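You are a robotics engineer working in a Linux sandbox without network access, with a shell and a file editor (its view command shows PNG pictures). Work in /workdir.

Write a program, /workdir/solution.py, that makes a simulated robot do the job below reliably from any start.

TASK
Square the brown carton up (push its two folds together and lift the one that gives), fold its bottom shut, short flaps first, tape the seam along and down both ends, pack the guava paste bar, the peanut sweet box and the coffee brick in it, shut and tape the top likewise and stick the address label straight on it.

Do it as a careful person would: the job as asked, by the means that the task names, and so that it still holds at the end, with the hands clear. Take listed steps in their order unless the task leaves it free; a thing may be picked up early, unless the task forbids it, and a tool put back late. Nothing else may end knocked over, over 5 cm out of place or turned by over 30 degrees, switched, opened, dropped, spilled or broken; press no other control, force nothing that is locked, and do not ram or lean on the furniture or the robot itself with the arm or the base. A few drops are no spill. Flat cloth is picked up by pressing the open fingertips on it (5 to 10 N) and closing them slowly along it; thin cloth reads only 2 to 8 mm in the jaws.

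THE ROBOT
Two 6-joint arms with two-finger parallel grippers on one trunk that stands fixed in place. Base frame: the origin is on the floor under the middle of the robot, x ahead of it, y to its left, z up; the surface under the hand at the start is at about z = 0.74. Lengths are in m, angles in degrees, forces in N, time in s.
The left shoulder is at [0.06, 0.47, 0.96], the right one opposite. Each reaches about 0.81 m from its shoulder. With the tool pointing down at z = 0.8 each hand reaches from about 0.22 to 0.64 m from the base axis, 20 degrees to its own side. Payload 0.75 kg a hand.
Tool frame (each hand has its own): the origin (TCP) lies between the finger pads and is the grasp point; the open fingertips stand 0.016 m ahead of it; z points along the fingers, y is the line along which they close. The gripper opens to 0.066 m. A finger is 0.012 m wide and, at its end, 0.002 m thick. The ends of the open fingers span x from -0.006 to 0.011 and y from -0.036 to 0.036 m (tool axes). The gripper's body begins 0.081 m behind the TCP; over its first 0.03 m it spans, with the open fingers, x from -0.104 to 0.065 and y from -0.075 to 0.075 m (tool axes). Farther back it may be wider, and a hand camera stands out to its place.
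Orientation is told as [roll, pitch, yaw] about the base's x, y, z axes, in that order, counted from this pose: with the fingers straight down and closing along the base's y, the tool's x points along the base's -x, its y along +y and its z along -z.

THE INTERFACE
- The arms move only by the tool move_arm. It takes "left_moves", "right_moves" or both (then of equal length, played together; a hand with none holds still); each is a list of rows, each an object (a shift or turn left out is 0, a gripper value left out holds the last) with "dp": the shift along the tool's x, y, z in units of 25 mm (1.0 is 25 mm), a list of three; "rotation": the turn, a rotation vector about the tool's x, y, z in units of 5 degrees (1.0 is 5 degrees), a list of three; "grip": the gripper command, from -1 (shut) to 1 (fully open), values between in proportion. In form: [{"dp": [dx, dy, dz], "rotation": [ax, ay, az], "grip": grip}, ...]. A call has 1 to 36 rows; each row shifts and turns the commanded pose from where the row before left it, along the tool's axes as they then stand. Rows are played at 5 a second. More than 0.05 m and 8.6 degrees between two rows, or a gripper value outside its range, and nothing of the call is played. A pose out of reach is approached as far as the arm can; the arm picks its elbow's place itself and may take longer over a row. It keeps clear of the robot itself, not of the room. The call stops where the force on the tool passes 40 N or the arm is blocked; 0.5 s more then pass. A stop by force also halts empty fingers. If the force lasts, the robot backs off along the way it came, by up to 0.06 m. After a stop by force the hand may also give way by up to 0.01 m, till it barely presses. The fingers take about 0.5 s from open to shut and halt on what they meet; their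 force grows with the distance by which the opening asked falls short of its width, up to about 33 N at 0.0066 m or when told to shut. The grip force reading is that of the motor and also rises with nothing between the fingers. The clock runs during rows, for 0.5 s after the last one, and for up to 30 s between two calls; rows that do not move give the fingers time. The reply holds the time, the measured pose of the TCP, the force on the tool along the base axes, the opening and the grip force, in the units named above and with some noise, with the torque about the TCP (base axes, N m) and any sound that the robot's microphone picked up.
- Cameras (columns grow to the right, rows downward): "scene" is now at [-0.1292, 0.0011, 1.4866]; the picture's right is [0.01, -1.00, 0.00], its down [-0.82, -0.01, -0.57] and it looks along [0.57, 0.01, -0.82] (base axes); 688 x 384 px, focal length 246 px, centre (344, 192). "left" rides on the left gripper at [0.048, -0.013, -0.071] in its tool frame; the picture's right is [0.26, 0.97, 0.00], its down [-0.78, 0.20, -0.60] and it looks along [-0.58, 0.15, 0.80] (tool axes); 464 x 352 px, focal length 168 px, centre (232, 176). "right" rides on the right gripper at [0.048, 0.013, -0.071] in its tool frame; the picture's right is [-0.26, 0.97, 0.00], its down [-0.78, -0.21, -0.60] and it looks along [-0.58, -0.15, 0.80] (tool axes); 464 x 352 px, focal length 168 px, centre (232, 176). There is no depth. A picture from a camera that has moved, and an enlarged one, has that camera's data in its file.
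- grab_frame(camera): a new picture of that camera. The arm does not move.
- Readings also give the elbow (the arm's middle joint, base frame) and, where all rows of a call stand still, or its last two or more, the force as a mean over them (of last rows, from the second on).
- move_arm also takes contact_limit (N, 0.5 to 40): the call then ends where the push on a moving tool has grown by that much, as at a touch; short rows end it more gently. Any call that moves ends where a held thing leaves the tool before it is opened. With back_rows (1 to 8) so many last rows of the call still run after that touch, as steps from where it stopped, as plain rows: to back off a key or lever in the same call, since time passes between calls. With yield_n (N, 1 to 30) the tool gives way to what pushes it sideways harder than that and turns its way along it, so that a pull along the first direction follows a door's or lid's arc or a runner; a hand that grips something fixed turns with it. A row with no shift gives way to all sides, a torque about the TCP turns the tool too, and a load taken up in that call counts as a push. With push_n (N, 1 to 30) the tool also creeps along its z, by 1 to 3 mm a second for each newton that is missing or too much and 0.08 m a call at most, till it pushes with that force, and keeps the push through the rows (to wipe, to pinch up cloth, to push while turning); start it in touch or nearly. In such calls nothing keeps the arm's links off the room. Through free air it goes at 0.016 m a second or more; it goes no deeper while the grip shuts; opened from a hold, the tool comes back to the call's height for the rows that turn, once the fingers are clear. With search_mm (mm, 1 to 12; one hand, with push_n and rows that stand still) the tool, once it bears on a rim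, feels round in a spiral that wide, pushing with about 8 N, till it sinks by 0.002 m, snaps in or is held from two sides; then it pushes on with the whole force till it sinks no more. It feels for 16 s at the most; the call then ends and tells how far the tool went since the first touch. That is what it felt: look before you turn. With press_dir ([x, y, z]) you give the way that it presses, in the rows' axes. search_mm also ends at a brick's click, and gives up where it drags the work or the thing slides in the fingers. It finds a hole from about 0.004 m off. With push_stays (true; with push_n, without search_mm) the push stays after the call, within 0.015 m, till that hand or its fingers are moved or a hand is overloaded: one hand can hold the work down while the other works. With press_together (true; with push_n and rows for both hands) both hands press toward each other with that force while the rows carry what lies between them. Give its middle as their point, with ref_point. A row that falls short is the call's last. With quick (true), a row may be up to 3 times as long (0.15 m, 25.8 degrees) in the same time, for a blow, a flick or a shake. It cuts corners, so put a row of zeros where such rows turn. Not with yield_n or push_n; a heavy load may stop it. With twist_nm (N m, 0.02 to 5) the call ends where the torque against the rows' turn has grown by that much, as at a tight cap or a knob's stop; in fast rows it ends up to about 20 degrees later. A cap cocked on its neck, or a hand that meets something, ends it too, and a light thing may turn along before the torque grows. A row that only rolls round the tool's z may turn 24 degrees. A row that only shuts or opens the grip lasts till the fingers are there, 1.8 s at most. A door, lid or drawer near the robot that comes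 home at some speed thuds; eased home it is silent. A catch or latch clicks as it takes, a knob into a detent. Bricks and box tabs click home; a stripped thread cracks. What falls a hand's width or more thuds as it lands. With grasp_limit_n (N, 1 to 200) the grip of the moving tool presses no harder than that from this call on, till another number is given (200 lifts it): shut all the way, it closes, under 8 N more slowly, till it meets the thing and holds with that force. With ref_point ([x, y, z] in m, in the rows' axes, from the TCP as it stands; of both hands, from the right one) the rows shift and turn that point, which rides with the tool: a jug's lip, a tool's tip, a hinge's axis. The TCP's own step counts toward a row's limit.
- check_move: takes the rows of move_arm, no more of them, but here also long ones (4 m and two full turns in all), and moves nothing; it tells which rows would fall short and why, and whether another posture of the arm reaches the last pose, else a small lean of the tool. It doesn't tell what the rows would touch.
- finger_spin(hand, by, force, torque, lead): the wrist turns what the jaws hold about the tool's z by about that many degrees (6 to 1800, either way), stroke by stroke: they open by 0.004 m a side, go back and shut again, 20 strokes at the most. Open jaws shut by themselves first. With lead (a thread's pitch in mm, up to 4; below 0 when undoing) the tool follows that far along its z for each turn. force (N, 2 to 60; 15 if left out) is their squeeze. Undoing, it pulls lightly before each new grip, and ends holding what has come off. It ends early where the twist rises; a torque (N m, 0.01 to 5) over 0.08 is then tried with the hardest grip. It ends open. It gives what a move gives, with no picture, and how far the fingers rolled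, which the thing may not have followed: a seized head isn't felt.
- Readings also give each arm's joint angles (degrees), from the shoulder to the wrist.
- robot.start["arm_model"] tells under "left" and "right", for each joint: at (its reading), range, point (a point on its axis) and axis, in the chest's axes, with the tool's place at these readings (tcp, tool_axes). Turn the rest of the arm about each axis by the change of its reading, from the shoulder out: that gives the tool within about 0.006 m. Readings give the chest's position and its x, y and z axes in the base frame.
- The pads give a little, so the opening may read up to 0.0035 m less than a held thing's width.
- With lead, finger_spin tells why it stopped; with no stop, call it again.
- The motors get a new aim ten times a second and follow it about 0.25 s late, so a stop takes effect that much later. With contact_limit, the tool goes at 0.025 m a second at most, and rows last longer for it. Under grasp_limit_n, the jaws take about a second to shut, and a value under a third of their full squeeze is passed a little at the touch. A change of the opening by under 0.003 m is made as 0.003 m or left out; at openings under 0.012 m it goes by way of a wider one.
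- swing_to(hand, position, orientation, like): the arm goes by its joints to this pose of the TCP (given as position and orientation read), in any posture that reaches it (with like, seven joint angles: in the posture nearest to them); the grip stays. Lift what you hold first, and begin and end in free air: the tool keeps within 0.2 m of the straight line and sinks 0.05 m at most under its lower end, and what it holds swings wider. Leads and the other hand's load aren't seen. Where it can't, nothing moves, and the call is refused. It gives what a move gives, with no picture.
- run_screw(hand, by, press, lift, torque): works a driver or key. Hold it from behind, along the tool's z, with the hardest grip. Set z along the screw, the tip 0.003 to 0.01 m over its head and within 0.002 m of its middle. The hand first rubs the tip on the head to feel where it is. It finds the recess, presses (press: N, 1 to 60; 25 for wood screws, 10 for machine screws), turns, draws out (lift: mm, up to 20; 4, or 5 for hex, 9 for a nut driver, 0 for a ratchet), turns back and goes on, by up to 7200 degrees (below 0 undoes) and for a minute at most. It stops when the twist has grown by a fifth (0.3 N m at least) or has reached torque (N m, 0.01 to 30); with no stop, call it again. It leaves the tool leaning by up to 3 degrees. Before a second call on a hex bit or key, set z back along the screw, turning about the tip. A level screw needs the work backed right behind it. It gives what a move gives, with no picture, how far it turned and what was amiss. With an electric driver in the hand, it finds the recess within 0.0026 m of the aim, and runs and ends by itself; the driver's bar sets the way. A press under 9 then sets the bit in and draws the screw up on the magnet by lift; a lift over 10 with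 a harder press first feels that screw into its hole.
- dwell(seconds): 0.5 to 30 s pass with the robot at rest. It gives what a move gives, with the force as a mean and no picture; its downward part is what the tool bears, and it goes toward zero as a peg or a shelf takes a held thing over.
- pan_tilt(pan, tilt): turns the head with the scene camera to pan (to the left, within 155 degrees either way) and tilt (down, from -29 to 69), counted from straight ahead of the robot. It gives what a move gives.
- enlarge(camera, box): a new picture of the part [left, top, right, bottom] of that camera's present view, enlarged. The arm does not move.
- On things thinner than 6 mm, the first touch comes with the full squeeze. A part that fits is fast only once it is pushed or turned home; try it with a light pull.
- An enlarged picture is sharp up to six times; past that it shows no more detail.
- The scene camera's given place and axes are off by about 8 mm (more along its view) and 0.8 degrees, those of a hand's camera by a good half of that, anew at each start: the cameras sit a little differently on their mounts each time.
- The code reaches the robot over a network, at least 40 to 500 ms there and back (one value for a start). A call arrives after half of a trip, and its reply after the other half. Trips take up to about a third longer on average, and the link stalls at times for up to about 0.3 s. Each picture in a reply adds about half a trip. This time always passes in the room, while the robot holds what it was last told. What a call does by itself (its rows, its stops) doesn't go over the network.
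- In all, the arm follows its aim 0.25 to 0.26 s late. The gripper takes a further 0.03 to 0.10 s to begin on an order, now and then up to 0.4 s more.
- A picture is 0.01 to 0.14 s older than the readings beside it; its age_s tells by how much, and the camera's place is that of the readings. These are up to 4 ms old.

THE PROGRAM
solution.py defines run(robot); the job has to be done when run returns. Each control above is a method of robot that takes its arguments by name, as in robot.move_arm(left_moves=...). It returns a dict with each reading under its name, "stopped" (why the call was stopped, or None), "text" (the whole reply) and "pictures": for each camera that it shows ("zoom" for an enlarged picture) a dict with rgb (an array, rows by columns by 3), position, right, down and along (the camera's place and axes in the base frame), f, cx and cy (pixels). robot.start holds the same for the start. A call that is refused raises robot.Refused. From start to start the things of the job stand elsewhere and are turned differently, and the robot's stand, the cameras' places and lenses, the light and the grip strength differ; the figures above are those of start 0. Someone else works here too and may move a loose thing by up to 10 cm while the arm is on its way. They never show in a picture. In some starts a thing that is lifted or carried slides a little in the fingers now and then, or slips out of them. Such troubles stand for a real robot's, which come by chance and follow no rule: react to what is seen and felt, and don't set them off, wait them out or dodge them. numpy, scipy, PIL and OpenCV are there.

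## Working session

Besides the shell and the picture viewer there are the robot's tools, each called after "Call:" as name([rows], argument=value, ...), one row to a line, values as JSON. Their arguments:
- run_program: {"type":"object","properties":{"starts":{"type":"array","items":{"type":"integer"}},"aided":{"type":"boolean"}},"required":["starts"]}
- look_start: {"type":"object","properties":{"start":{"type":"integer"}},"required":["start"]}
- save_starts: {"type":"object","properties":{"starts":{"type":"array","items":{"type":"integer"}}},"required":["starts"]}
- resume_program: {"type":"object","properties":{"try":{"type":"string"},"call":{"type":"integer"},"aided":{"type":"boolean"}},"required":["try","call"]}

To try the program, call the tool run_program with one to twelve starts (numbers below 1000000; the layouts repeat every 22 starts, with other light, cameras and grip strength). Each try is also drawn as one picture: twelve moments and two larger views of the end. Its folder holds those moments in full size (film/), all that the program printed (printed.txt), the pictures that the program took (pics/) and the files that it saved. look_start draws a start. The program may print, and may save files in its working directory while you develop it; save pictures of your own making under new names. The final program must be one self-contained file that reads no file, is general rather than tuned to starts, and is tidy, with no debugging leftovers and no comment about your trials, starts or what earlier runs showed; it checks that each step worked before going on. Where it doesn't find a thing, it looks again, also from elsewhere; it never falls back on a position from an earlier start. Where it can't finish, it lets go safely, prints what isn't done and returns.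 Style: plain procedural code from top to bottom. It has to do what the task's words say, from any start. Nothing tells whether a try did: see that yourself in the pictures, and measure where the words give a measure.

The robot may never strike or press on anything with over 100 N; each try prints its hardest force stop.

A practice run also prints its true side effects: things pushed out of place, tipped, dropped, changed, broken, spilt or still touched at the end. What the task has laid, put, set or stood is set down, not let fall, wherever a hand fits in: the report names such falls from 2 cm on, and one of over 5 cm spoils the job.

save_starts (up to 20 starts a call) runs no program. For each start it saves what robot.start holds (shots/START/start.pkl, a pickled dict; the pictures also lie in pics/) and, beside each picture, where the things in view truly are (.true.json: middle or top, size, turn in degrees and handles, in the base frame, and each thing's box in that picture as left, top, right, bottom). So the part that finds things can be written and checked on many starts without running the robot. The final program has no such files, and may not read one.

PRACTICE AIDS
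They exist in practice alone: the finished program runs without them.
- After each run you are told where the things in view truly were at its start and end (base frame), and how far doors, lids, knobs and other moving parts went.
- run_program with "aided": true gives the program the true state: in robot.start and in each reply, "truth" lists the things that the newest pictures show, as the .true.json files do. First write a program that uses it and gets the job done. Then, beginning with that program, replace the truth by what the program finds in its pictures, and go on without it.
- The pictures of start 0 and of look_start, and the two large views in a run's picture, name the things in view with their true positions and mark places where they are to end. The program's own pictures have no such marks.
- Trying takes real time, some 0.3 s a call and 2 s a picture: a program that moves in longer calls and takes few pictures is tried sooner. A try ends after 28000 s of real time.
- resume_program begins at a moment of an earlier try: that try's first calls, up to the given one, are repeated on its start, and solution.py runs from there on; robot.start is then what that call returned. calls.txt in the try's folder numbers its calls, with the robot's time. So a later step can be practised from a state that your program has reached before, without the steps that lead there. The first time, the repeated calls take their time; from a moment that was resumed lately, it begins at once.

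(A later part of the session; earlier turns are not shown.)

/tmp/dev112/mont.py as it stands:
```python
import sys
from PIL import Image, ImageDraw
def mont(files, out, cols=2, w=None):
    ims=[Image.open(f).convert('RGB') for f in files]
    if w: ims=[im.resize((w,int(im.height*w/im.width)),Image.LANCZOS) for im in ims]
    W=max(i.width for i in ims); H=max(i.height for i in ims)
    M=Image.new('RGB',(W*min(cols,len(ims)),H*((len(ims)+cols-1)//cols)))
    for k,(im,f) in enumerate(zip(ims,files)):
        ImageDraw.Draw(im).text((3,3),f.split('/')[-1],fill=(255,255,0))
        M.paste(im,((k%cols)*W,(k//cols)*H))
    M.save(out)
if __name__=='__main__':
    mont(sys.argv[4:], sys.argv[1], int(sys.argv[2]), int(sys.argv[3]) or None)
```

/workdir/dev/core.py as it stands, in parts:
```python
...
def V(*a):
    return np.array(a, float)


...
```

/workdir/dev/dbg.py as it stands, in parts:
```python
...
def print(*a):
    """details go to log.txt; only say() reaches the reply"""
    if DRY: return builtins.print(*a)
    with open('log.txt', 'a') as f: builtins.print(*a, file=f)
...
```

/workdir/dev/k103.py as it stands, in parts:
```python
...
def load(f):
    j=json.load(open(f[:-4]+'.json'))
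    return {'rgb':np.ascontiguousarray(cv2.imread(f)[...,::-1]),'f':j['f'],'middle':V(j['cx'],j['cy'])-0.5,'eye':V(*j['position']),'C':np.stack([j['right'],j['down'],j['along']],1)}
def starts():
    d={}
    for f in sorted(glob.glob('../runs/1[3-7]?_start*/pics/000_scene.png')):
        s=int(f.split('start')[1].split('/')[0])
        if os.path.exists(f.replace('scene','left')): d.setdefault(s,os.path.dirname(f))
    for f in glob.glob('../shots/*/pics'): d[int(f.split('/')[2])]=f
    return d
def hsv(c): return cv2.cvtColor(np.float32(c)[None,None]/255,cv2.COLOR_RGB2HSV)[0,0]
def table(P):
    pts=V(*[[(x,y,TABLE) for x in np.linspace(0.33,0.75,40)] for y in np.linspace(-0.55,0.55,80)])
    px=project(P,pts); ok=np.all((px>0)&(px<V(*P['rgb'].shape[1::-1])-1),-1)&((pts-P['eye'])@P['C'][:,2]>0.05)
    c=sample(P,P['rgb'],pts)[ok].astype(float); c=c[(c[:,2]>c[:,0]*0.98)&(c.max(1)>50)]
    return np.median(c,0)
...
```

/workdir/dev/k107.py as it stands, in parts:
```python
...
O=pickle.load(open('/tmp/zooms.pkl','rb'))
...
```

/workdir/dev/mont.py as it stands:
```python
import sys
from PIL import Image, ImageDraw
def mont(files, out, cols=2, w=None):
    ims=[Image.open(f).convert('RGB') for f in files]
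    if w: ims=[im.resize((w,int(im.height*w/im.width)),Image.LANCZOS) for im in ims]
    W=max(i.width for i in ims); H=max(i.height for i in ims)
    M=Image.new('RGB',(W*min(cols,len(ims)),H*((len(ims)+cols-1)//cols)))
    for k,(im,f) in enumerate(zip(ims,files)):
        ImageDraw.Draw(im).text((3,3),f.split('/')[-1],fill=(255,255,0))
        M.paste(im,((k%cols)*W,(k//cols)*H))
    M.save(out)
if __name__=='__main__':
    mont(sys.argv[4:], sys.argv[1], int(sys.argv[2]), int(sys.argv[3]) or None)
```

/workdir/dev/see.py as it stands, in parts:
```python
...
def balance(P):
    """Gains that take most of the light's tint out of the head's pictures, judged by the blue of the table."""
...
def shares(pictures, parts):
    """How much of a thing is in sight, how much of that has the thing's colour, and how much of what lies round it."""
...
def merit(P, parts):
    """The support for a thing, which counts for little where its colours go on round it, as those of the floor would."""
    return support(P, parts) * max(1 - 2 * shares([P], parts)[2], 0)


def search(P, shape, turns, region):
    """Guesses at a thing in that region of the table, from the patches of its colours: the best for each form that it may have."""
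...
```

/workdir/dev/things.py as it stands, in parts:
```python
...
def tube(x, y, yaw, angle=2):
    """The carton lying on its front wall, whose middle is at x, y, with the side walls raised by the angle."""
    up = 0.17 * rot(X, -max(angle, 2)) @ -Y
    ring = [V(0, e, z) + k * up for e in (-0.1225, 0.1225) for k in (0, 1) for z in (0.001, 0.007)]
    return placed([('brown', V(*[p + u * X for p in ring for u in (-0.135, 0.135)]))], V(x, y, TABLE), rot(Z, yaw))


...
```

View /tmp/m.png

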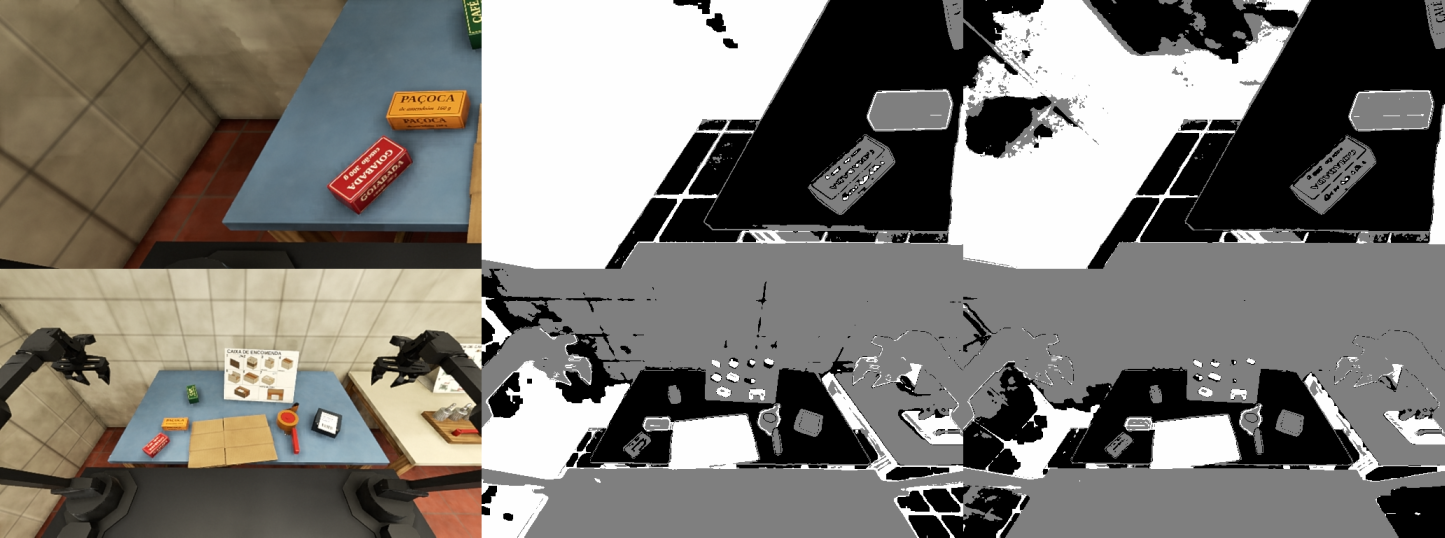

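```bash
cd /workdir/dev; sed -n 68,100p sq.py; cat > k112.py <<'E'
exec(open('k107.py').read().split("\nif __name__")[0])
REG=((0.26,-0.65),(0.85,0.65))
def one(s):
    o=O[s]; g=balance(load(o['first'])); out=[]
    W=[f[:-5]+'.png' for f in sorted(glob.glob(o['dir']+'/*_scene.json')) if abs(json.load(open(f))['along'][2]+0.707)<0.03]
    for f in W[:3]:
        A=load(f); B={**A,'gains':g}; turns=[V(yaw,angle) for yaw in range(-45,46,15) for angle in (2,30,60,90)]
        a=list(old.search(A,tube,turns,REG)); b=list(search(B,tube,turns,REG))
        out.append((s,f,a[:1],b[:1],b and shares([B],tube(*b[0]))))
    return out
if __name__=='__main__':
    L=[l for r in Pool(2).map(one,sorted(O)) for l in r]; print(len(L),np.percentile([l[4][2] for l in L if l[4]],(50,95,100)))
    for l in L:
        if len(l[2])!=len(l[3]) or l[2] and (np.abs(l[2][0]-l[3][0])>(0.015,0.015,16,1)).any(): print(l[1][8:],l[2],l[3],np.array(l[4]))
E
time python3 k112.py
```

```text
    fold = c - 0.12 * v + 0.0035 * Z + 0.17 * rot(u, -angle) @ -v
    inward = np.interp(angle, (14, 55, 65, 90, 125), (-0.005, 0.014, 0.01, -0.0035, -0.024))
    return tip(fold + (0.0035 - under + up) * Z + (inward - out) * v + 0.034 * R[:, 1], R)


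def find_lying():
    """The middle and turn of the lying carton, and how far it is open."""
    return find('carton', tube, [(yaw, angle) for yaw in range(-45, 46, 15) for angle in (2, 30, 60, 90)], 0, 0.9)


def make_room(x):
    """Slide the flat carton to where there is room to square it."""
    others = outline(lying_gun(*find_gun()[0]) + [part for name in GOODS for part in ware(name)(*find_ware(name))])
    for _ in range(2):
        goal = best_place(x[:3], others); tell('room', x, room(x, others), goal, room(goal, others))
        if np.linalg.norm((goal - x[:3]) * (1, 1, 0.002)) > 0.008:
            slide_flat(x[:3], goal)
            x = find_lying()
    return x


def land_at_folds(x, angle):
    """Set the left hand on the table behind the left fold, and the right one beside the right fold."""
    c, yaw, out = V(*x[:2], TABLE), x[2], 0.01 + 0.0005 * angle
    swing('left', stop_pose(c, yaw, 10, 0.012, 0.15))
    swing('right', hook_pose(c, yaw, angle, out, 0.15 - 0.001 * angle))
    move(stop_pose(c, yaw, 10, 0.012, 0.07), hook_pose(c, yaw, angle, out, 0.07), grips={'left': -1, 'right': 1})
    stays(tube, x, 0.9, trust=400)
    for out in (out, out + 0.008):
        move(stop_pose(c, yaw, 10, 0.012, 0.022), hook_pose(c, yaw, angle, out, 0.022 if angle == FLAT else 0.004), speed=0.05)
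        learn(*HANDS)
        move(stop_pose(c, yaw, 15, 0.012, 0.004), hook_pose(c, yaw, angle, out, 0.004) if angle == FLAT else None, speed=0.04, push_n=4, hold=5); sh('table',*HANDS); snap('table',c-0.08*Y)
        if angle != FLAT or lag('right')[2] > -0.002:
321 [0.01 0.03 0.05]
167_start2/pics/007_scene.png [array([ 0.33,  0.14, 15.  ,  2.  ])] [array([ 0.33,  0.13,  0.  , 30.  ])] [0.86 0.92 0.02]
167_start2/pics/048_scene.png [array([ 0.33,  0.14, 15.  ,  2.  ])] [array([ 0.33,  0.13,  0.  , 30.  ])] [0.87 0.91 0.02]
167_start2/pics/051_scene.png [array([ 0.33,  0.14, 15.  ,  2.  ])] [array([ 0.33,  0.13,  0.  , 30.  ])] [0.86 0.92 0.02]
167_start6/pics/000_scene.png [array([0.46, 0.12, 0.  , 2.  ])] [array([ 0.44,  0.12, 15.  ,  2.  ])] [0.95 0.87 0.03]
171_start14/pics/000_scene.png [array([  0.46,   0.07, -15.  ,   2.  ])] [array([0.44, 0.07, 0.  , 2.  ])] [0.97 0.87 0.01]
145_start1004/pics/048_scene.png [array([0.44, 0.06, 0.  , 2.  ])] [array([  0.46,   0.06, -15.  ,   2.  ])] [0.96 0.87 0.01]
145_start1004/pics/051_scene.png [array([0.44, 0.06, 0.  , 2.  ])] [array([  0.46,   0.06, -15.  ,   2.  ])] [0.96 0.87 0.01]
145_start1014/pics/007_scene.png [array([ 0.36,  0.58, 15.  , 90.  ])] [array([ 0.34,  0.14, 15.  ,  2.  ])] [0.91 0.95 0.02]
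145_start1014/pics/047_scene.png [array([ 0.36,  0.59, 15.  , 90.  ])] [array([ 0.34,  0.14, 15.  ,  2.  ])] [0.91 0.95 0.02]
145_start1014/pics/049_scene.png [array([ 0.35,  0.6 , 15.  , 90.  ])] [array([ 0.34,  0.14, 15.  ,  2.  ])] [0.91 0.95 0.02]
147_start2004/pics/007_scene.png [array([ 0.34,  0.12, 15.  ,  2.  ])] [array([ 0.34,  0.11,  0.  , 30.  ])] [0.86 0.9  0.02]
147_start2004/pics/048_scene.png [array([ 0.34,  0.12, 15.  ,  2.  ])] [array([ 0.34,  0.11,  0.  , 30.  ])] [0.86 0.9  0.02]
147_start2004/pics/051_scene.png [array([ 0.34,  0.12, 15.  ,  2.  ])] [array([ 0.34,  0.11,  0.  , 30.  ])] [0.86 0.9  0.02]
154_start4010/pics/007_scene.png [array([ 0.43,  0.1 , 15.  ,  2.  ])] [array([0.45, 0.11, 0.  , 2.  ])] [0.98 0.87 0.03]
154_start4010/pics/048_scene.png [array([ 0.43,  0.1 , 15.  ,  2.  ])] [array([0.45, 0.11, 0.  , 2.  ])] [0.97 0.87 0.03]
154_start4010/pics/051_scene.png [array([ 0.43,  0.1 , 15.  ,  2.  ])] [array([0.45, 0.11, 0.  , 2.  ])] [0.98 0.87 0.03]
161_start5001/pics/006_scene.png [array([0.45, 0.08, 0.  , 2.  ])] [array([ 0.43,  0.08, 15.  ,  2.  ])] [0.98 0.9  0.02]
161_start5001/pics/047_scene.png [array([0.45, 0.08, 0.  , 2.  ])] [array([ 0.43,  0.08, 15.  ,  2.  ])] [0.98 0.9  0.02]
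161_start5001/pics/050_scene.png [array([0.45, 0.08, 0.  , 2.  ])] [array([ 0.43,  0.08, 15.  ,  2.  ])] [0.98 0.89 0.02]
161_start5008/pics/007_scene.png [array([  0.47,   0.07, -15.  ,   2.  ])] [array([0.45, 0.07, 0.  , 2.  ])] [0.98 0.91 0.02]
161_start5008/pics/047_scene.png [array([  0.47,   0.07, -15.  ,   2.  ])] [array([0.45, 0.07, 0.  , 2.  ])] [0.98 0.9  0.02]
161_start5008/pics/050_scene.png [array([  0.47,   0.07, -15.  ,   2.  ])] [array([0.45, 0.07, 0.  , 2.  ])] [0.98 0.9  0.02]
173_start6008/pics/006_scene.png [array([ 0.32,  0.14, 15.  ,  2.  ])] [array([ 0.32,  0.13,  0.  , 30.  ])] [0.82 0.91 0.02]
173_start6008/pics/045_scene.png [array([ 0.32,  0.14, 15.  ,  2.  ])] [array([ 0.32,  0.13,  0.  , 30.  ])] [0.82 0.91 0.02]
173_start6008/pics/048_scene.png [array([ 0.32,  0.14, 15.  ,  2.  ])] [array([ 0.32,  0.13,  0.  , 30.  ])] [0.82 0.91 0.02]
173_start6011/pics/007_scene.png [array([ 0.29,  0.09, 45.  , 60.  ])] [array([0.36, 0.15, 0.  , 2.  ])] [0.93 0.93 0.02]
173_start6011/pics/047_scene.png [array([ 0.3 ,  0.13, 30.  , 30.  ])] [array([0.36, 0.15, 0.  , 2.  ])] [0.93 0.93 0.02]
173_start6011/pics/052_scene.png [array([ 0.3 ,  0.13, 30.  , 30.  ])] [array([0.36, 0.15, 0.  , 2.  ])] [0.93 0.93 0.02]
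real	0m41.695s
user	1m17.244s
sys	0m3.315s
```

```bash
cd /workdir/dev; sed -i 's/    return support(P, parts) \* max(1 - 2 \* shares(\[P\], parts)\[2\], 0)/    return support(P, parts) * np.interp(shares([P], parts)[2], (0.1, 0.3), (1, 0.1))/' see.py; grep -n -A3 "def merit" see.py; python3 k112.py; python3 k109.py | head -42 | cut -c1-150
```

```text
90:def merit(P, parts):
91-    """The support for a thing, which counts for little where its colours go on round it, as those of the floor would."""
92-    return support(P, parts) * np.interp(shares([P], parts)[2], (0.1, 0.3), (1, 0.1))
93-
321 [0.01 0.03 0.05]
171_start14/pics/007_scene.png [array([0.44, 0.07, 0.  , 2.  ])] [array([  0.46,   0.06, -15.  ,   2.  ])] [0.95 0.88 0.02]
145_start1004/pics/048_scene.png [array([0.44, 0.06, 0.  , 2.  ])] [array([  0.46,   0.06, -15.  ,   2.  ])] [0.96 0.87 0.01]
145_start1004/pics/051_scene.png [array([0.44, 0.06, 0.  , 2.  ])] [array([  0.46,   0.06, -15.  ,   2.  ])] [0.96 0.87 0.01]
145_start1014/pics/007_scene.png [array([ 0.36,  0.58, 15.  , 90.  ])] [array([ 0.34,  0.14, 15.  ,  2.  ])] [0.91 0.95 0.02]
145_start1014/pics/047_scene.png [array([ 0.36,  0.59, 15.  , 90.  ])] [array([ 0.34,  0.14, 15.  ,  2.  ])] [0.91 0.95 0.02]
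145_start1014/pics/049_scene.png [array([ 0.35,  0.6 , 15.  , 90.  ])] [array([ 0.34,  0.14, 15.  ,  2.  ])] [0.91 0.95 0.02]
154_start4006/pics/048_scene.png [array([ 0.32,  0.11,  0.  , 30.  ])] [array([ 0.33,  0.12, 15.  ,  2.  ])] [0.9  0.96 0.03]
173_start6011/pics/007_scene.png [array([ 0.29,  0.09, 45.  , 60.  ])] [array([0.36, 0.15, 0.  , 2.  ])] [0.93 0.93 0.02]
173_start6011/pics/047_scene.png [array([ 0.3 ,  0.13, 30.  , 30.  ])] [array([0.36, 0.15, 0.  , 2.  ])] [0.93 0.93 0.02]
173_start6011/pics/052_scene.png [array([ 0.3 ,  0.13, 30.  , 30.  ])] [array([0.36, 0.15, 0.  , 2.  ])] [0.93 0.93 0.02]
6005 guava paste bar [1.09 1.   0.91] [ 0.39  0.36 60.  ] m435 s0.00
6005 guava paste bar 1 [ 0.39  0.36 60.  ] m361 s0.00
6011 red tape gun [0.89 1.01 1.11] [  0.49  -0.31 -10.     0.  ] m694 s0.01 [  0.51  -0.32   0.   270.  ] m240 s0.05 [  0.75  -0.2    0.   180.  ] m11
6011 red tape gun 1 [  0.5   -0.31 -10.     0.  ] m789 s0.01 [  0.34  -0.24 140.   180.  ] m586 s0.20 [   0.31   -0.35 -160.    270.  ] m330 s0.24
6011 address label [0.89 1.01 1.11] [ 0.41 -0.49  0.  ] m680 s0.00
6011 address label 1 [  0.38  -0.45 -75.  ] m31 s0.60
167_start0 f724 [  0.58  -0.34 170.   180.  ] m3203 s0.10 [   0.59   -0.41 -160.    270.  ] m1011 s0.08
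167_start1 f724 [ 0.45 -0.34 10.    0.  ] m6342 s0.07 [  0.44  -0.33  20.   270.  ] m2571 s0.15
167_start2 f723 [  0.39  -0.24 -30.     0.  ] m7050 s0.06 [  0.39  -0.26 -30.    90.  ] m2720 s0.10
167_start3 f718 [  0.6   -0.34 170.   180.  ] m4124 s0.05 [  0.62  -0.34 150.     0.  ] m1451 s0.09
167_start4 f710 [  0.43  -0.19  40.   270.  ] m7893 s0.05 [ 0.43 -0.19 30.    0.  ] m2379 s0.16
167_start5 f729 [  0.55  -0.38 170.   180.  ] m5092 s0.05 [   0.55   -0.42 -180.    270.  ] m117 s0.17
167_start6 f717 [  0.48   0.04  60.   180.  ] m4766 s0.03 [ 0.49  0.03 50.   90.  ] m585 s0.12
167_start7 f726 [ 0.42 -0.31 10.    0.  ] m7922 s0.01 [  0.41  -0.31  20.   270.  ] m2390 s0.17
168_start0 f724 [  0.73  -0.35 160.   270.  ] m2228 s0.00 [  0.71  -0.34 160.    90.  ] m1159 s0.06
168_start10 f715 [  0.47  -0.19 -30.   180.  ] m4808 s0.07 [  0.82  -0.01 100.    90.  ] m448 s0.10
168_start11 f728 [  0.4   -0.18 -30.    90.  ] m5449 s0.06 [  0.41  -0.19 -30.   270.  ] m4597 s0.10
168_start3 f718 [   0.77   -0.4  -140.    180.  ] m4617 s0.04 [   0.78   -0.39 -160.      0.  ] m2893 s0.04
168_start4 f710 [  0.49   0.02  10.   180.  ] m5711 s0.02 [ 0.48  0.01  0.   90.  ] m1225 s0.09
168_start6 f717 [  0.37  -0.25 -30.     0.  ] m5762 s0.07 [  0.36  -0.26 -30.    90.  ] m2593 s0.09
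168_start8 f718 [ 0.74  0.08 90.   90.  ] m1277 s0.10 [  0.73  -0.07  10.   180.  ] m358 s0.17
168_start9 f724 [  0.68  -0.37 160.   270.  ] m2167 s0.00 [  0.67  -0.36 160.    90.  ] m1022 s0.07
169_start0 f724 [   0.61   -0.41 -180.    180.  ] m1249 s0.10 [  0.62  -0.42 160.     0.  ] m635 s0.06
169_start10 f715 [  0.47  -0.15   0.   180.  ] m4018 s0.07 [  0.81  -0.01 100.    90.  ] m274 s0.11
169_start11 f728 [  0.57  -0.23 160.    90.  ] m226 s0.02 [  0.58  -0.24 160.   270.  ] m207 s0.04
169_start12 f712 [  0.82   0.08 100.    90.  ] m790 s0.16 [  0.65   0.08   0.   180.  ] m384 s0.11
169_start3 f718 [  0.65  -0.34 170.   180.  ] m5184 s0.04 [  0.66  -0.35 150.     0.  ] m1054 s0.10
169_start4 f710 [  0.46  -0.1  -20.   180.  ] m4364 s0.07 [  0.46  -0.08 -20.    90.  ] m1730 s0.09
169_start8 f718 [ 0.74  0.08 90.   90.  ] m805 s0.09 [   0.79   -0.04 -100.    180.  ] m281 s0.10
169_start9 f723 [  0.71  -0.29 140.     0.  ] m2859 s0.03 [  0.71   0.05 -90.   270.  ] m474 s0.22
171_start11 f729 [  0.68   0.03  30.   180.  ] m795 s0.09 [ 0.62  0.09 70.   90.  ] m356 s0.07
171_start12 f712 [ 0.73 -0.14 50.   90.  ] m415 s0.06 [  0.75  -0.04 160.   180.  ] m-52 s0.07
171_start13 f725 [ 0.4  -0.26  0.    0.  ] m7599 s0.04 [  0.4   -0.25  20.   270.  ] m2015 s0.14
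171_start14 f722 [  0.73  -0.17 -90.   180.  ] m1692 s0.05 [ 0.78  0.03 80.   90.  ] m1449 s0.14
     ORDER differs from support [ 0.78  0.03 80.   90.  ]
171_start15 f735 [   0.6    -0.33 -170.    180.  ] m4849 s0.07 [  0.61  -0.31 160.     0.  ] m1291 s0.09
171_start16 f720 [  0.74   0.03  20.   180.  ] m113 s0.11 [ 0.72  0.   60.   90.  ] m-282 s0.05
171_start17 f727 [  0.64  -0.45 160.    90.  ] m1410 s0.08 [  0.63  -0.46 160.     0.  ] m854 s0.06
171_start8 f718 [  0.49  -0.05   0.   180.  ] m4629 s0.03 [ 0.74  0.08 90.   90.  ] m1334 s0.11
('', 'brown1', 'left') 1 [(0.21, '145_start1014/')]
('', 'brown1', 'right') 2 [(0.0, '145_start1014/'), (0.0, '145_start1014/')]
('', 'brown1', 'scene') 428 [(0.13, '145_start1015/'), (0.66, '145_start1014/'), (0.72, '145_start1014/')]
```

```bash
cd /workdir/dev; python3 k103.py; sed -n 208,232p tape.py; cat mk.sh all.py; cat > k113.py <<'E'
exec(open('k103.py').read().split("\nif __name__")[0])
rows=[]
for s,d in sorted(starts().items()):
    P=load(d+'/000_scene.png'); rows.append((s,balance(P),hsv(table(P))))
o=sorted(rows,key=lambda r:r[1][0]/r[1][2]); print([(r[0],r[1].round(2).tolist()) for r in o[:6]+o[-6:]])
E
python3 k113.py
```

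```text
178
scene hue [195.56 201.79 210.   215.4  225.  ] sat [0.06 0.17 0.19 0.25 0.28 0.33 0.39 0.45] val [0.4  0.46 0.58 0.74 0.84]
   low sat [(6011, 0.06), (6004, 0.15), (8003, 0.16), (47, 0.16), (41, 0.17), (8033, 0.18), (8055, 0.18), (1002, 0.19), (4004, 0.19)] high [(61, 0.42), (3005, 0.42), (8008, 0.43), (6005, 0.45)] dark [4004, 1013, 54, 1009] bright [3010, 3008, 6002, 5011]
left hue [194.12 202.1  210.   213.92 216.67] sat [0.11 0.18 0.2  0.26 0.3  0.34 0.4  0.43] val [0.26 0.43 0.56 0.73 0.87]
   low sat [(8013, 0.11), (8055, 0.17), (8033, 0.17), (57, 0.17), (41, 0.18), (8005, 0.18), (6011, 0.19), (1011, 0.19), (6004, 0.2)] high [(8023, 0.42), (8008, 0.42), (4001, 0.42), (8015, 0.43)] dark [8001, 8010, 8018, 8040] bright [21, 1012, 1005, 8009]
right hue [195.   201.92 209.29 213.86 215.41] sat [0.14 0.15 0.19 0.25 0.29 0.33 0.4  0.49] val [0.38 0.48 0.61 0.78 0.96]
   low sat [(8009, 0.14), (4004, 0.14), (8035, 0.14), (1, 0.15), (6002, 0.16), (8043, 0.16), (8031, 0.18), (5010, 0.18), (47, 0.19)] high [(8002, 0.42), (8038, 0.43), (3009, 0.44), (8008, 0.49)] dark [8032, 46, 8058, 8010] bright [58, 8044, 6001, 16]

def find_seam():
    """The middle and turn of the shut carton, put right by the dark line between its flaps where that shows."""
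    def darkness(x):
        line = m + x[0] * along(yaw) + (S['rim'] + 0.002) * Z + np.outer(np.linspace(-0.115, 0.03, 50), along(yaw + x[1] + 90))
        left, middle, right = sample(P, light, V(*[line + d * along(yaw) for d in (-0.003, 0, 0.003)]))
        return np.clip(np.minimum(left, right) - middle, 0, 0.4).mean()
    x = confirm(carton(S['rim'], 90, 90, 90), S['carton'], 0.8, trust=40)
    require(x is not None, 'the carton has shifted')
    m, yaw = V(*x[:2], TABLE), x[2]
    P = close_up(m + S['rim'] * Z, 0.4)
    light = np.log(grey(P).astype('f') + 10)
    best = max(((n, turn) for n in np.arange(-0.012, 0.012, 0.0005) for turn in np.arange(-4, 4, 0.4)), key=darkness); tell('seam', V(*best), darkness(best))
    return (m + best[0] * along(yaw), yaw + best[1]) if darkness(best) > 0.15 else (m, yaw)


def run_tape():
    """Roll a strip up the far wall, along the seam and down the near wall, and cut it there."""
    def at(e, z, lean, n=0.007):
        return gun_pose(m + e * along(yaw + 90) + n * along(yaw) + (rim + 0.002 + z) * Z, yaw, lean)
    def roll(way, push, speed=0.025, **options):
        """Returns whether tape was heard to come off the roll."""
        go('right', [at(*w) for w in way], speed=speed, push=push, **options); rolled(way[-1], m, yaw, rim, S['r'].get('heard'))
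        return 'rip' in S['r'].get('heard', '')
    def roll_on(*places):
#!/bin/bash
# mk.sh eN.py : all parts + dev hooks + experiment -> ../solution.py
cd /workdir/dev; cat core.py cam.py see.py cal.py things.py sq.py turn.py flap.py tape.py pack.py label.py job.py dbg.py "$@" > ../solution.py; python3 -m py_compile ../solution.py
def main(robot):
    do_steps(0)
[(6011, [0.9, 1.01, 1.1]), (6004, [0.93, 0.99, 1.09]), (47, [0.93, 1.01, 1.07]), (8003, [0.95, 0.99, 1.07]), (8055, [0.95, 0.98, 1.07]), (41, [0.94, 1.0, 1.06]), (8015, [1.07, 0.99, 0.94]), (61, [1.07, 1.0, 0.93]), (8038, [1.07, 1.0, 0.93]), (8008, [1.07, 1.01, 0.92]), (3005, [1.08, 1.0, 0.93]), (6005, [1.09, 1.01, 0.91])]
```

```bash
cd /workdir/dev; ls ../runs/173_start6011/pics | head -40 | tr '\n' ' '; python3 mont.py /tmp/m.png 4 400 ../runs/173_start6011/pics/00[56]_{left,right}.png ../runs/173_start6005/pics/00[56]_{left,right}.png 2>&1 | tail -1; sed -n 1,80p tape.py; sed -n 232,300p tape.py
```

```text
000_left.json 000_left.png 000_right.json 000_right.png 000_scene.json 000_scene.png 004_left.json 004_left.png 005_right.json 005_right.png 007_scene.json 007_scene.png 008_zoom.json 008_zoom.png 011_zoom.json 011_zoom.png 012_zoom.json 012_zoom.png 016_zoom.json 016_zoom.png 017_zoom.json 017_zoom.png 021_zoom.json 021_zoom.png 022_zoom.json 022_zoom.png 026_zoom.json 026_zoom.png 027_zoom.json 027_zoom.png 031_zoom.json 031_zoom.png 032_zoom.json 032_zoom.png 036_zoom.json 036_zoom.png 037_zoom.json 037_zoom.png 041_zoom.json 041_zoom.png FileNotFoundError: [Errno 2] No such file or directory: '../runs/173_start6011/pics/00[56]_left.png'


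# ---------------------------------------------------------------- taping

ROLLER, HANDLE, BUTT = V(0.1415, -0.0505, 0), V(-0.047, -0.017, -0.006), V(-0.125, -0.017, 0)
CLEAR = V(55, -18, 115, -50, 55, -10)


def gun_hold(slant):
    """The tool's axes in the gun's, with the fingers at that slant to the handle."""
    return rot(Y, -slant) @ DOWN @ rot(Z, 180)


def gun_pose(roller, yaw, lean):
    """The hand's pose that stands the gun on its roller there, with the handle leaning ahead along the seam."""
    x = rot(along(yaw), -lean) @ -Z
    R = np.stack([x, np.cross(-along(yaw), x), -along(yaw)], 1) @ S['gun'][1].T
    return roller - R @ S['gun'][0], R


def held_gun(*x):
    """The gun's origin and axes in the tool's, when it sits that far from its usual place."""
    G = turned(V(*x[3:])) @ gun_hold(47).T
    return V(*x[:3]) - G @ HANDLE, G


def note_gun(x):
    origin, G = held_gun(*x)
    S['gun'] = origin + G @ ROLLER, G
    bear('right', 4.5, origin + G @ V(0.02, 0, 0), S['gun'][0])


def holds_gun():
    return holds('right', 0.012, 0.035)


def see_gun():
    """See how the gun sits in the hand."""
    def shape(*x):
        origin, G = held_gun(*x)
        return placed(BAND + GUN, p + R @ origin, R @ G)
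    p, R = now('right')
    pictures = [picture('right'), close_up(p - 0.05 * Z, 0.55)]
    x = fit(pictures, shape, np.zeros(6), V(0.005, 0.002, 0.005, 2, 4, 2), trust=100); tell('gun', x * ([1000] * 3 + [1] * 3), shares(pictures, shape(*x))); fitted(pictures, shape(*x))
    require(holds_gun() and shares(pictures, shape(*x))[1] > 0.65, 'the tape gun is not in the hand')
    note_gun(x)
    require(np.linalg.norm(x[:3]) < 0.016 and x[4] > -10, 'the tape gun has slid in the fingers')


def gun_grasp(x, z, slant, point=HANDLE):
    """The hand z over its hold on the lying gun, turned with it as far as the wrist allows."""
    p = V(*x[:2], GUN_LEVEL + z) + rot(Z, x[2]) @ point
    out = heading(p - SHOULDER['right'])
    turn = wrap(x[2] - out)
    return p, rot(Z, out + (min(turn, -12) if turn < 6 else max(turn, 12))) @ gun_hold(slant)


def roller():
    p, R = now('right')
    return p + R @ S['gun'][0]


def take_gun():
    def over(z):
        return gun_grasp(x, z, slant)
    x, roll = find_gun()
    require(not roll, 'the tape gun has fallen over')
    slant = max(range(20, -21, -10), key=lambda a: min(0, *(margin('right', gun_grasp(x, z, a)) for z in (0, 0.17)))); tell('slant', slant)
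    swing('right', over(0.14))
    go('right', over(0.045), grip=0.5, hold=1)
    learn('right')
    x = stays(lying_gun, x, 0.6, 'right')
    go('right', over(0), speed=0.06)
    grip('right', -1, grasp_limit_n=200); sh('shut','right')
    if not holds_gun():
        grip('right', 0.6)
        raise Trouble('the tape gun is not between the fingers')
    if 'gun place' not in S or np.linalg.norm((x - S.pop('gun left', x))[:2]) > 0.025:
        S['gun place'] = V(max(x[0], 0.395), *x[1:])
    note_gun(np.zeros(6))
    def roll_on(*places):
        for e in places:
            down = list(at(e, 0, 0)[1].T @ -Z)
            any(roll([(e, 0.012, 0)], 2 * t - 12 * Z, 0.035, push_n=newtons, press_dir=down, hold=1) for newtons in (10, 12, 14))
            require(abs(roller()[2] - TABLE - rim - 0.014) < 0.014, 'the roller is not on the carton')
    def make_height():
        S['cmd']['right'] = S['cmd']['right'][0] - lag('right') * Z, S['cmd']['right'][1]
    def droop():
        """How far the roller has sunk by prying the jaws apart."""
        return 8 * (width('right') - shut)
    def anchor(z):
        return poke(m + 0.058 * along(yaw) - 0.02 * t + (rim + z) * Z, -100, 50)
    carton_stays()
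    (m, yaw), rim = carton_place(), S['rim']
    go('right', [at(-0.18, 0.19 - rim, 10, -0.19), at(-0.18, 0.125 - rim, 3, -0.19)], speed=0.12, turn=25)
    learn('right')
    hold_seam(m, yaw)
    m, yaw = find_seam()
    t, end, shut = along(yaw + 90), 0.1355, width('right')
    see_gun(); rolled((-0.18,0.125-rim,3), m, yaw, rim)
    go('right', [at(-0.18, 0.125 - rim, 3, -0.1), at(-0.17, -0.04, 9, 0), at(-0.155, -0.06, 9, 0)], speed=0.08)
    arrive('right')
    stuck = False
    for z in (-0.053, -0.031, -0.008):
        stuck |= any(roll([(-end + 0.01, z, 9, -0.001)], newtons * t + 2 * Z, hold=2) for newtons in (5, 7))
        make_height()
    require(stuck, 'the tape does not stick to the far end')
    roll([(-end + 0.002, 0.01, 9), (-end + 0.006, 0.02, 9)], 0 * t)
    make_height()
    roll([(-end + 0.01, 0.025, 9), (-0.095, 0.024, 0)], 0 * t)
    roll_on(-0.092, -0.074, -0.056, -0.038, -0.02)
    S.update(short=90, near=90, far=90)
    p, R = S['goal']['left']
    go('left', [(p + 0.05 * Z, R), (p + V(0, 0.16, 0.08), R)], push=0 * Z)
    swing('left', back(anchor(0.05), 0.08))
    roll_on(0, 0.02, 0.04, 0.06)
    go('left', anchor(0.03), grip=0.4)
    learn('left')
    go('left', anchor(0.004), speed=0.04, push=-10 * Z)
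    press('left', 20)
    roll_on(0.078, 0.096)
    last = 0.114 + lag('right') @ t
    roll_on(last)
    roll([(last, 0.036, 0)], 1 * t, 0.03)
    roll([(0.138, 0.034, 40), (0.157, 0.022, 56, 0.01), (0.157, -0.01, 56, 0.01)], 1 * t, 0.04)
    make_height()
    roll([(0.152, -0.02, 56, 0.01)], 0 * t)
    for z, pushes in ((-0.02, (2, 4, 6.5)), (-0.053, (4, 6.5))):
        any(roll([(end - 0.005, z + droop(), 56, 0.01)], -newtons * t, hold=1) for newtons in pushes)
    z = -0.053 + droop()
    for lean in (46, 38, 32):
        roll([(end - 0.007, z, lean)], -5 * t, turn=12)
    roll([(end + 0.012, -0.045, 45), (end + 0.015, 0.0, 52), (0.13, 0.035, 55)], 0 * t, 0.05)


def taped():
    """Whether there is tape all along the seam and down both ends; the right hand's camera looks at the far one."""
    def shows(P, *places):
        """Whether the tape's redder colour shows at these places, against the bare card to both sides."""
        light = np.log(cv2.GaussianBlur(P['rgb'].astype('f'), (0, 0), 2) + 2.5)
        lines = V(*[[top + e * t + n * along(yaw) - depth * Z for e, depth in places] for n in (-0.045, 0, 0.045)])
        left, middle, right = sample(P, light[..., 0] - light[..., 1], lines); tell('tape', middle - np.maximum(left, right)); keep('taped' if len(places) > 2 else 'far', P, m=m, yaw=yaw, rim=S['rim'])
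        return np.all(middle - np.maximum(left, right) > 0.06)
    m, yaw = find_carton()
    t, top, end = along(yaw + 90), m + (S['rim'] + 0.002) * Z, 0.1235
    if not shows(close_up(top - 0.03 * Z, 0.55), *[(e, 0) for e in np.linspace(-0.097, 0.11, 12)], (end, 0.012), (end, 0.03)):
        return False
    p, R = top - 0.225 * t - 0.11 * along(yaw) + (0.084 - 0.3 * S['rim']) * Z, aim(45, 20, -90)
    swing('right', (p + 0.07 * Z, R), V(0, 0, 0, 0, 60, -100))
```

```bash
cd /workdir/dev
./mk.sh all.py
```

```text
(no output)
```

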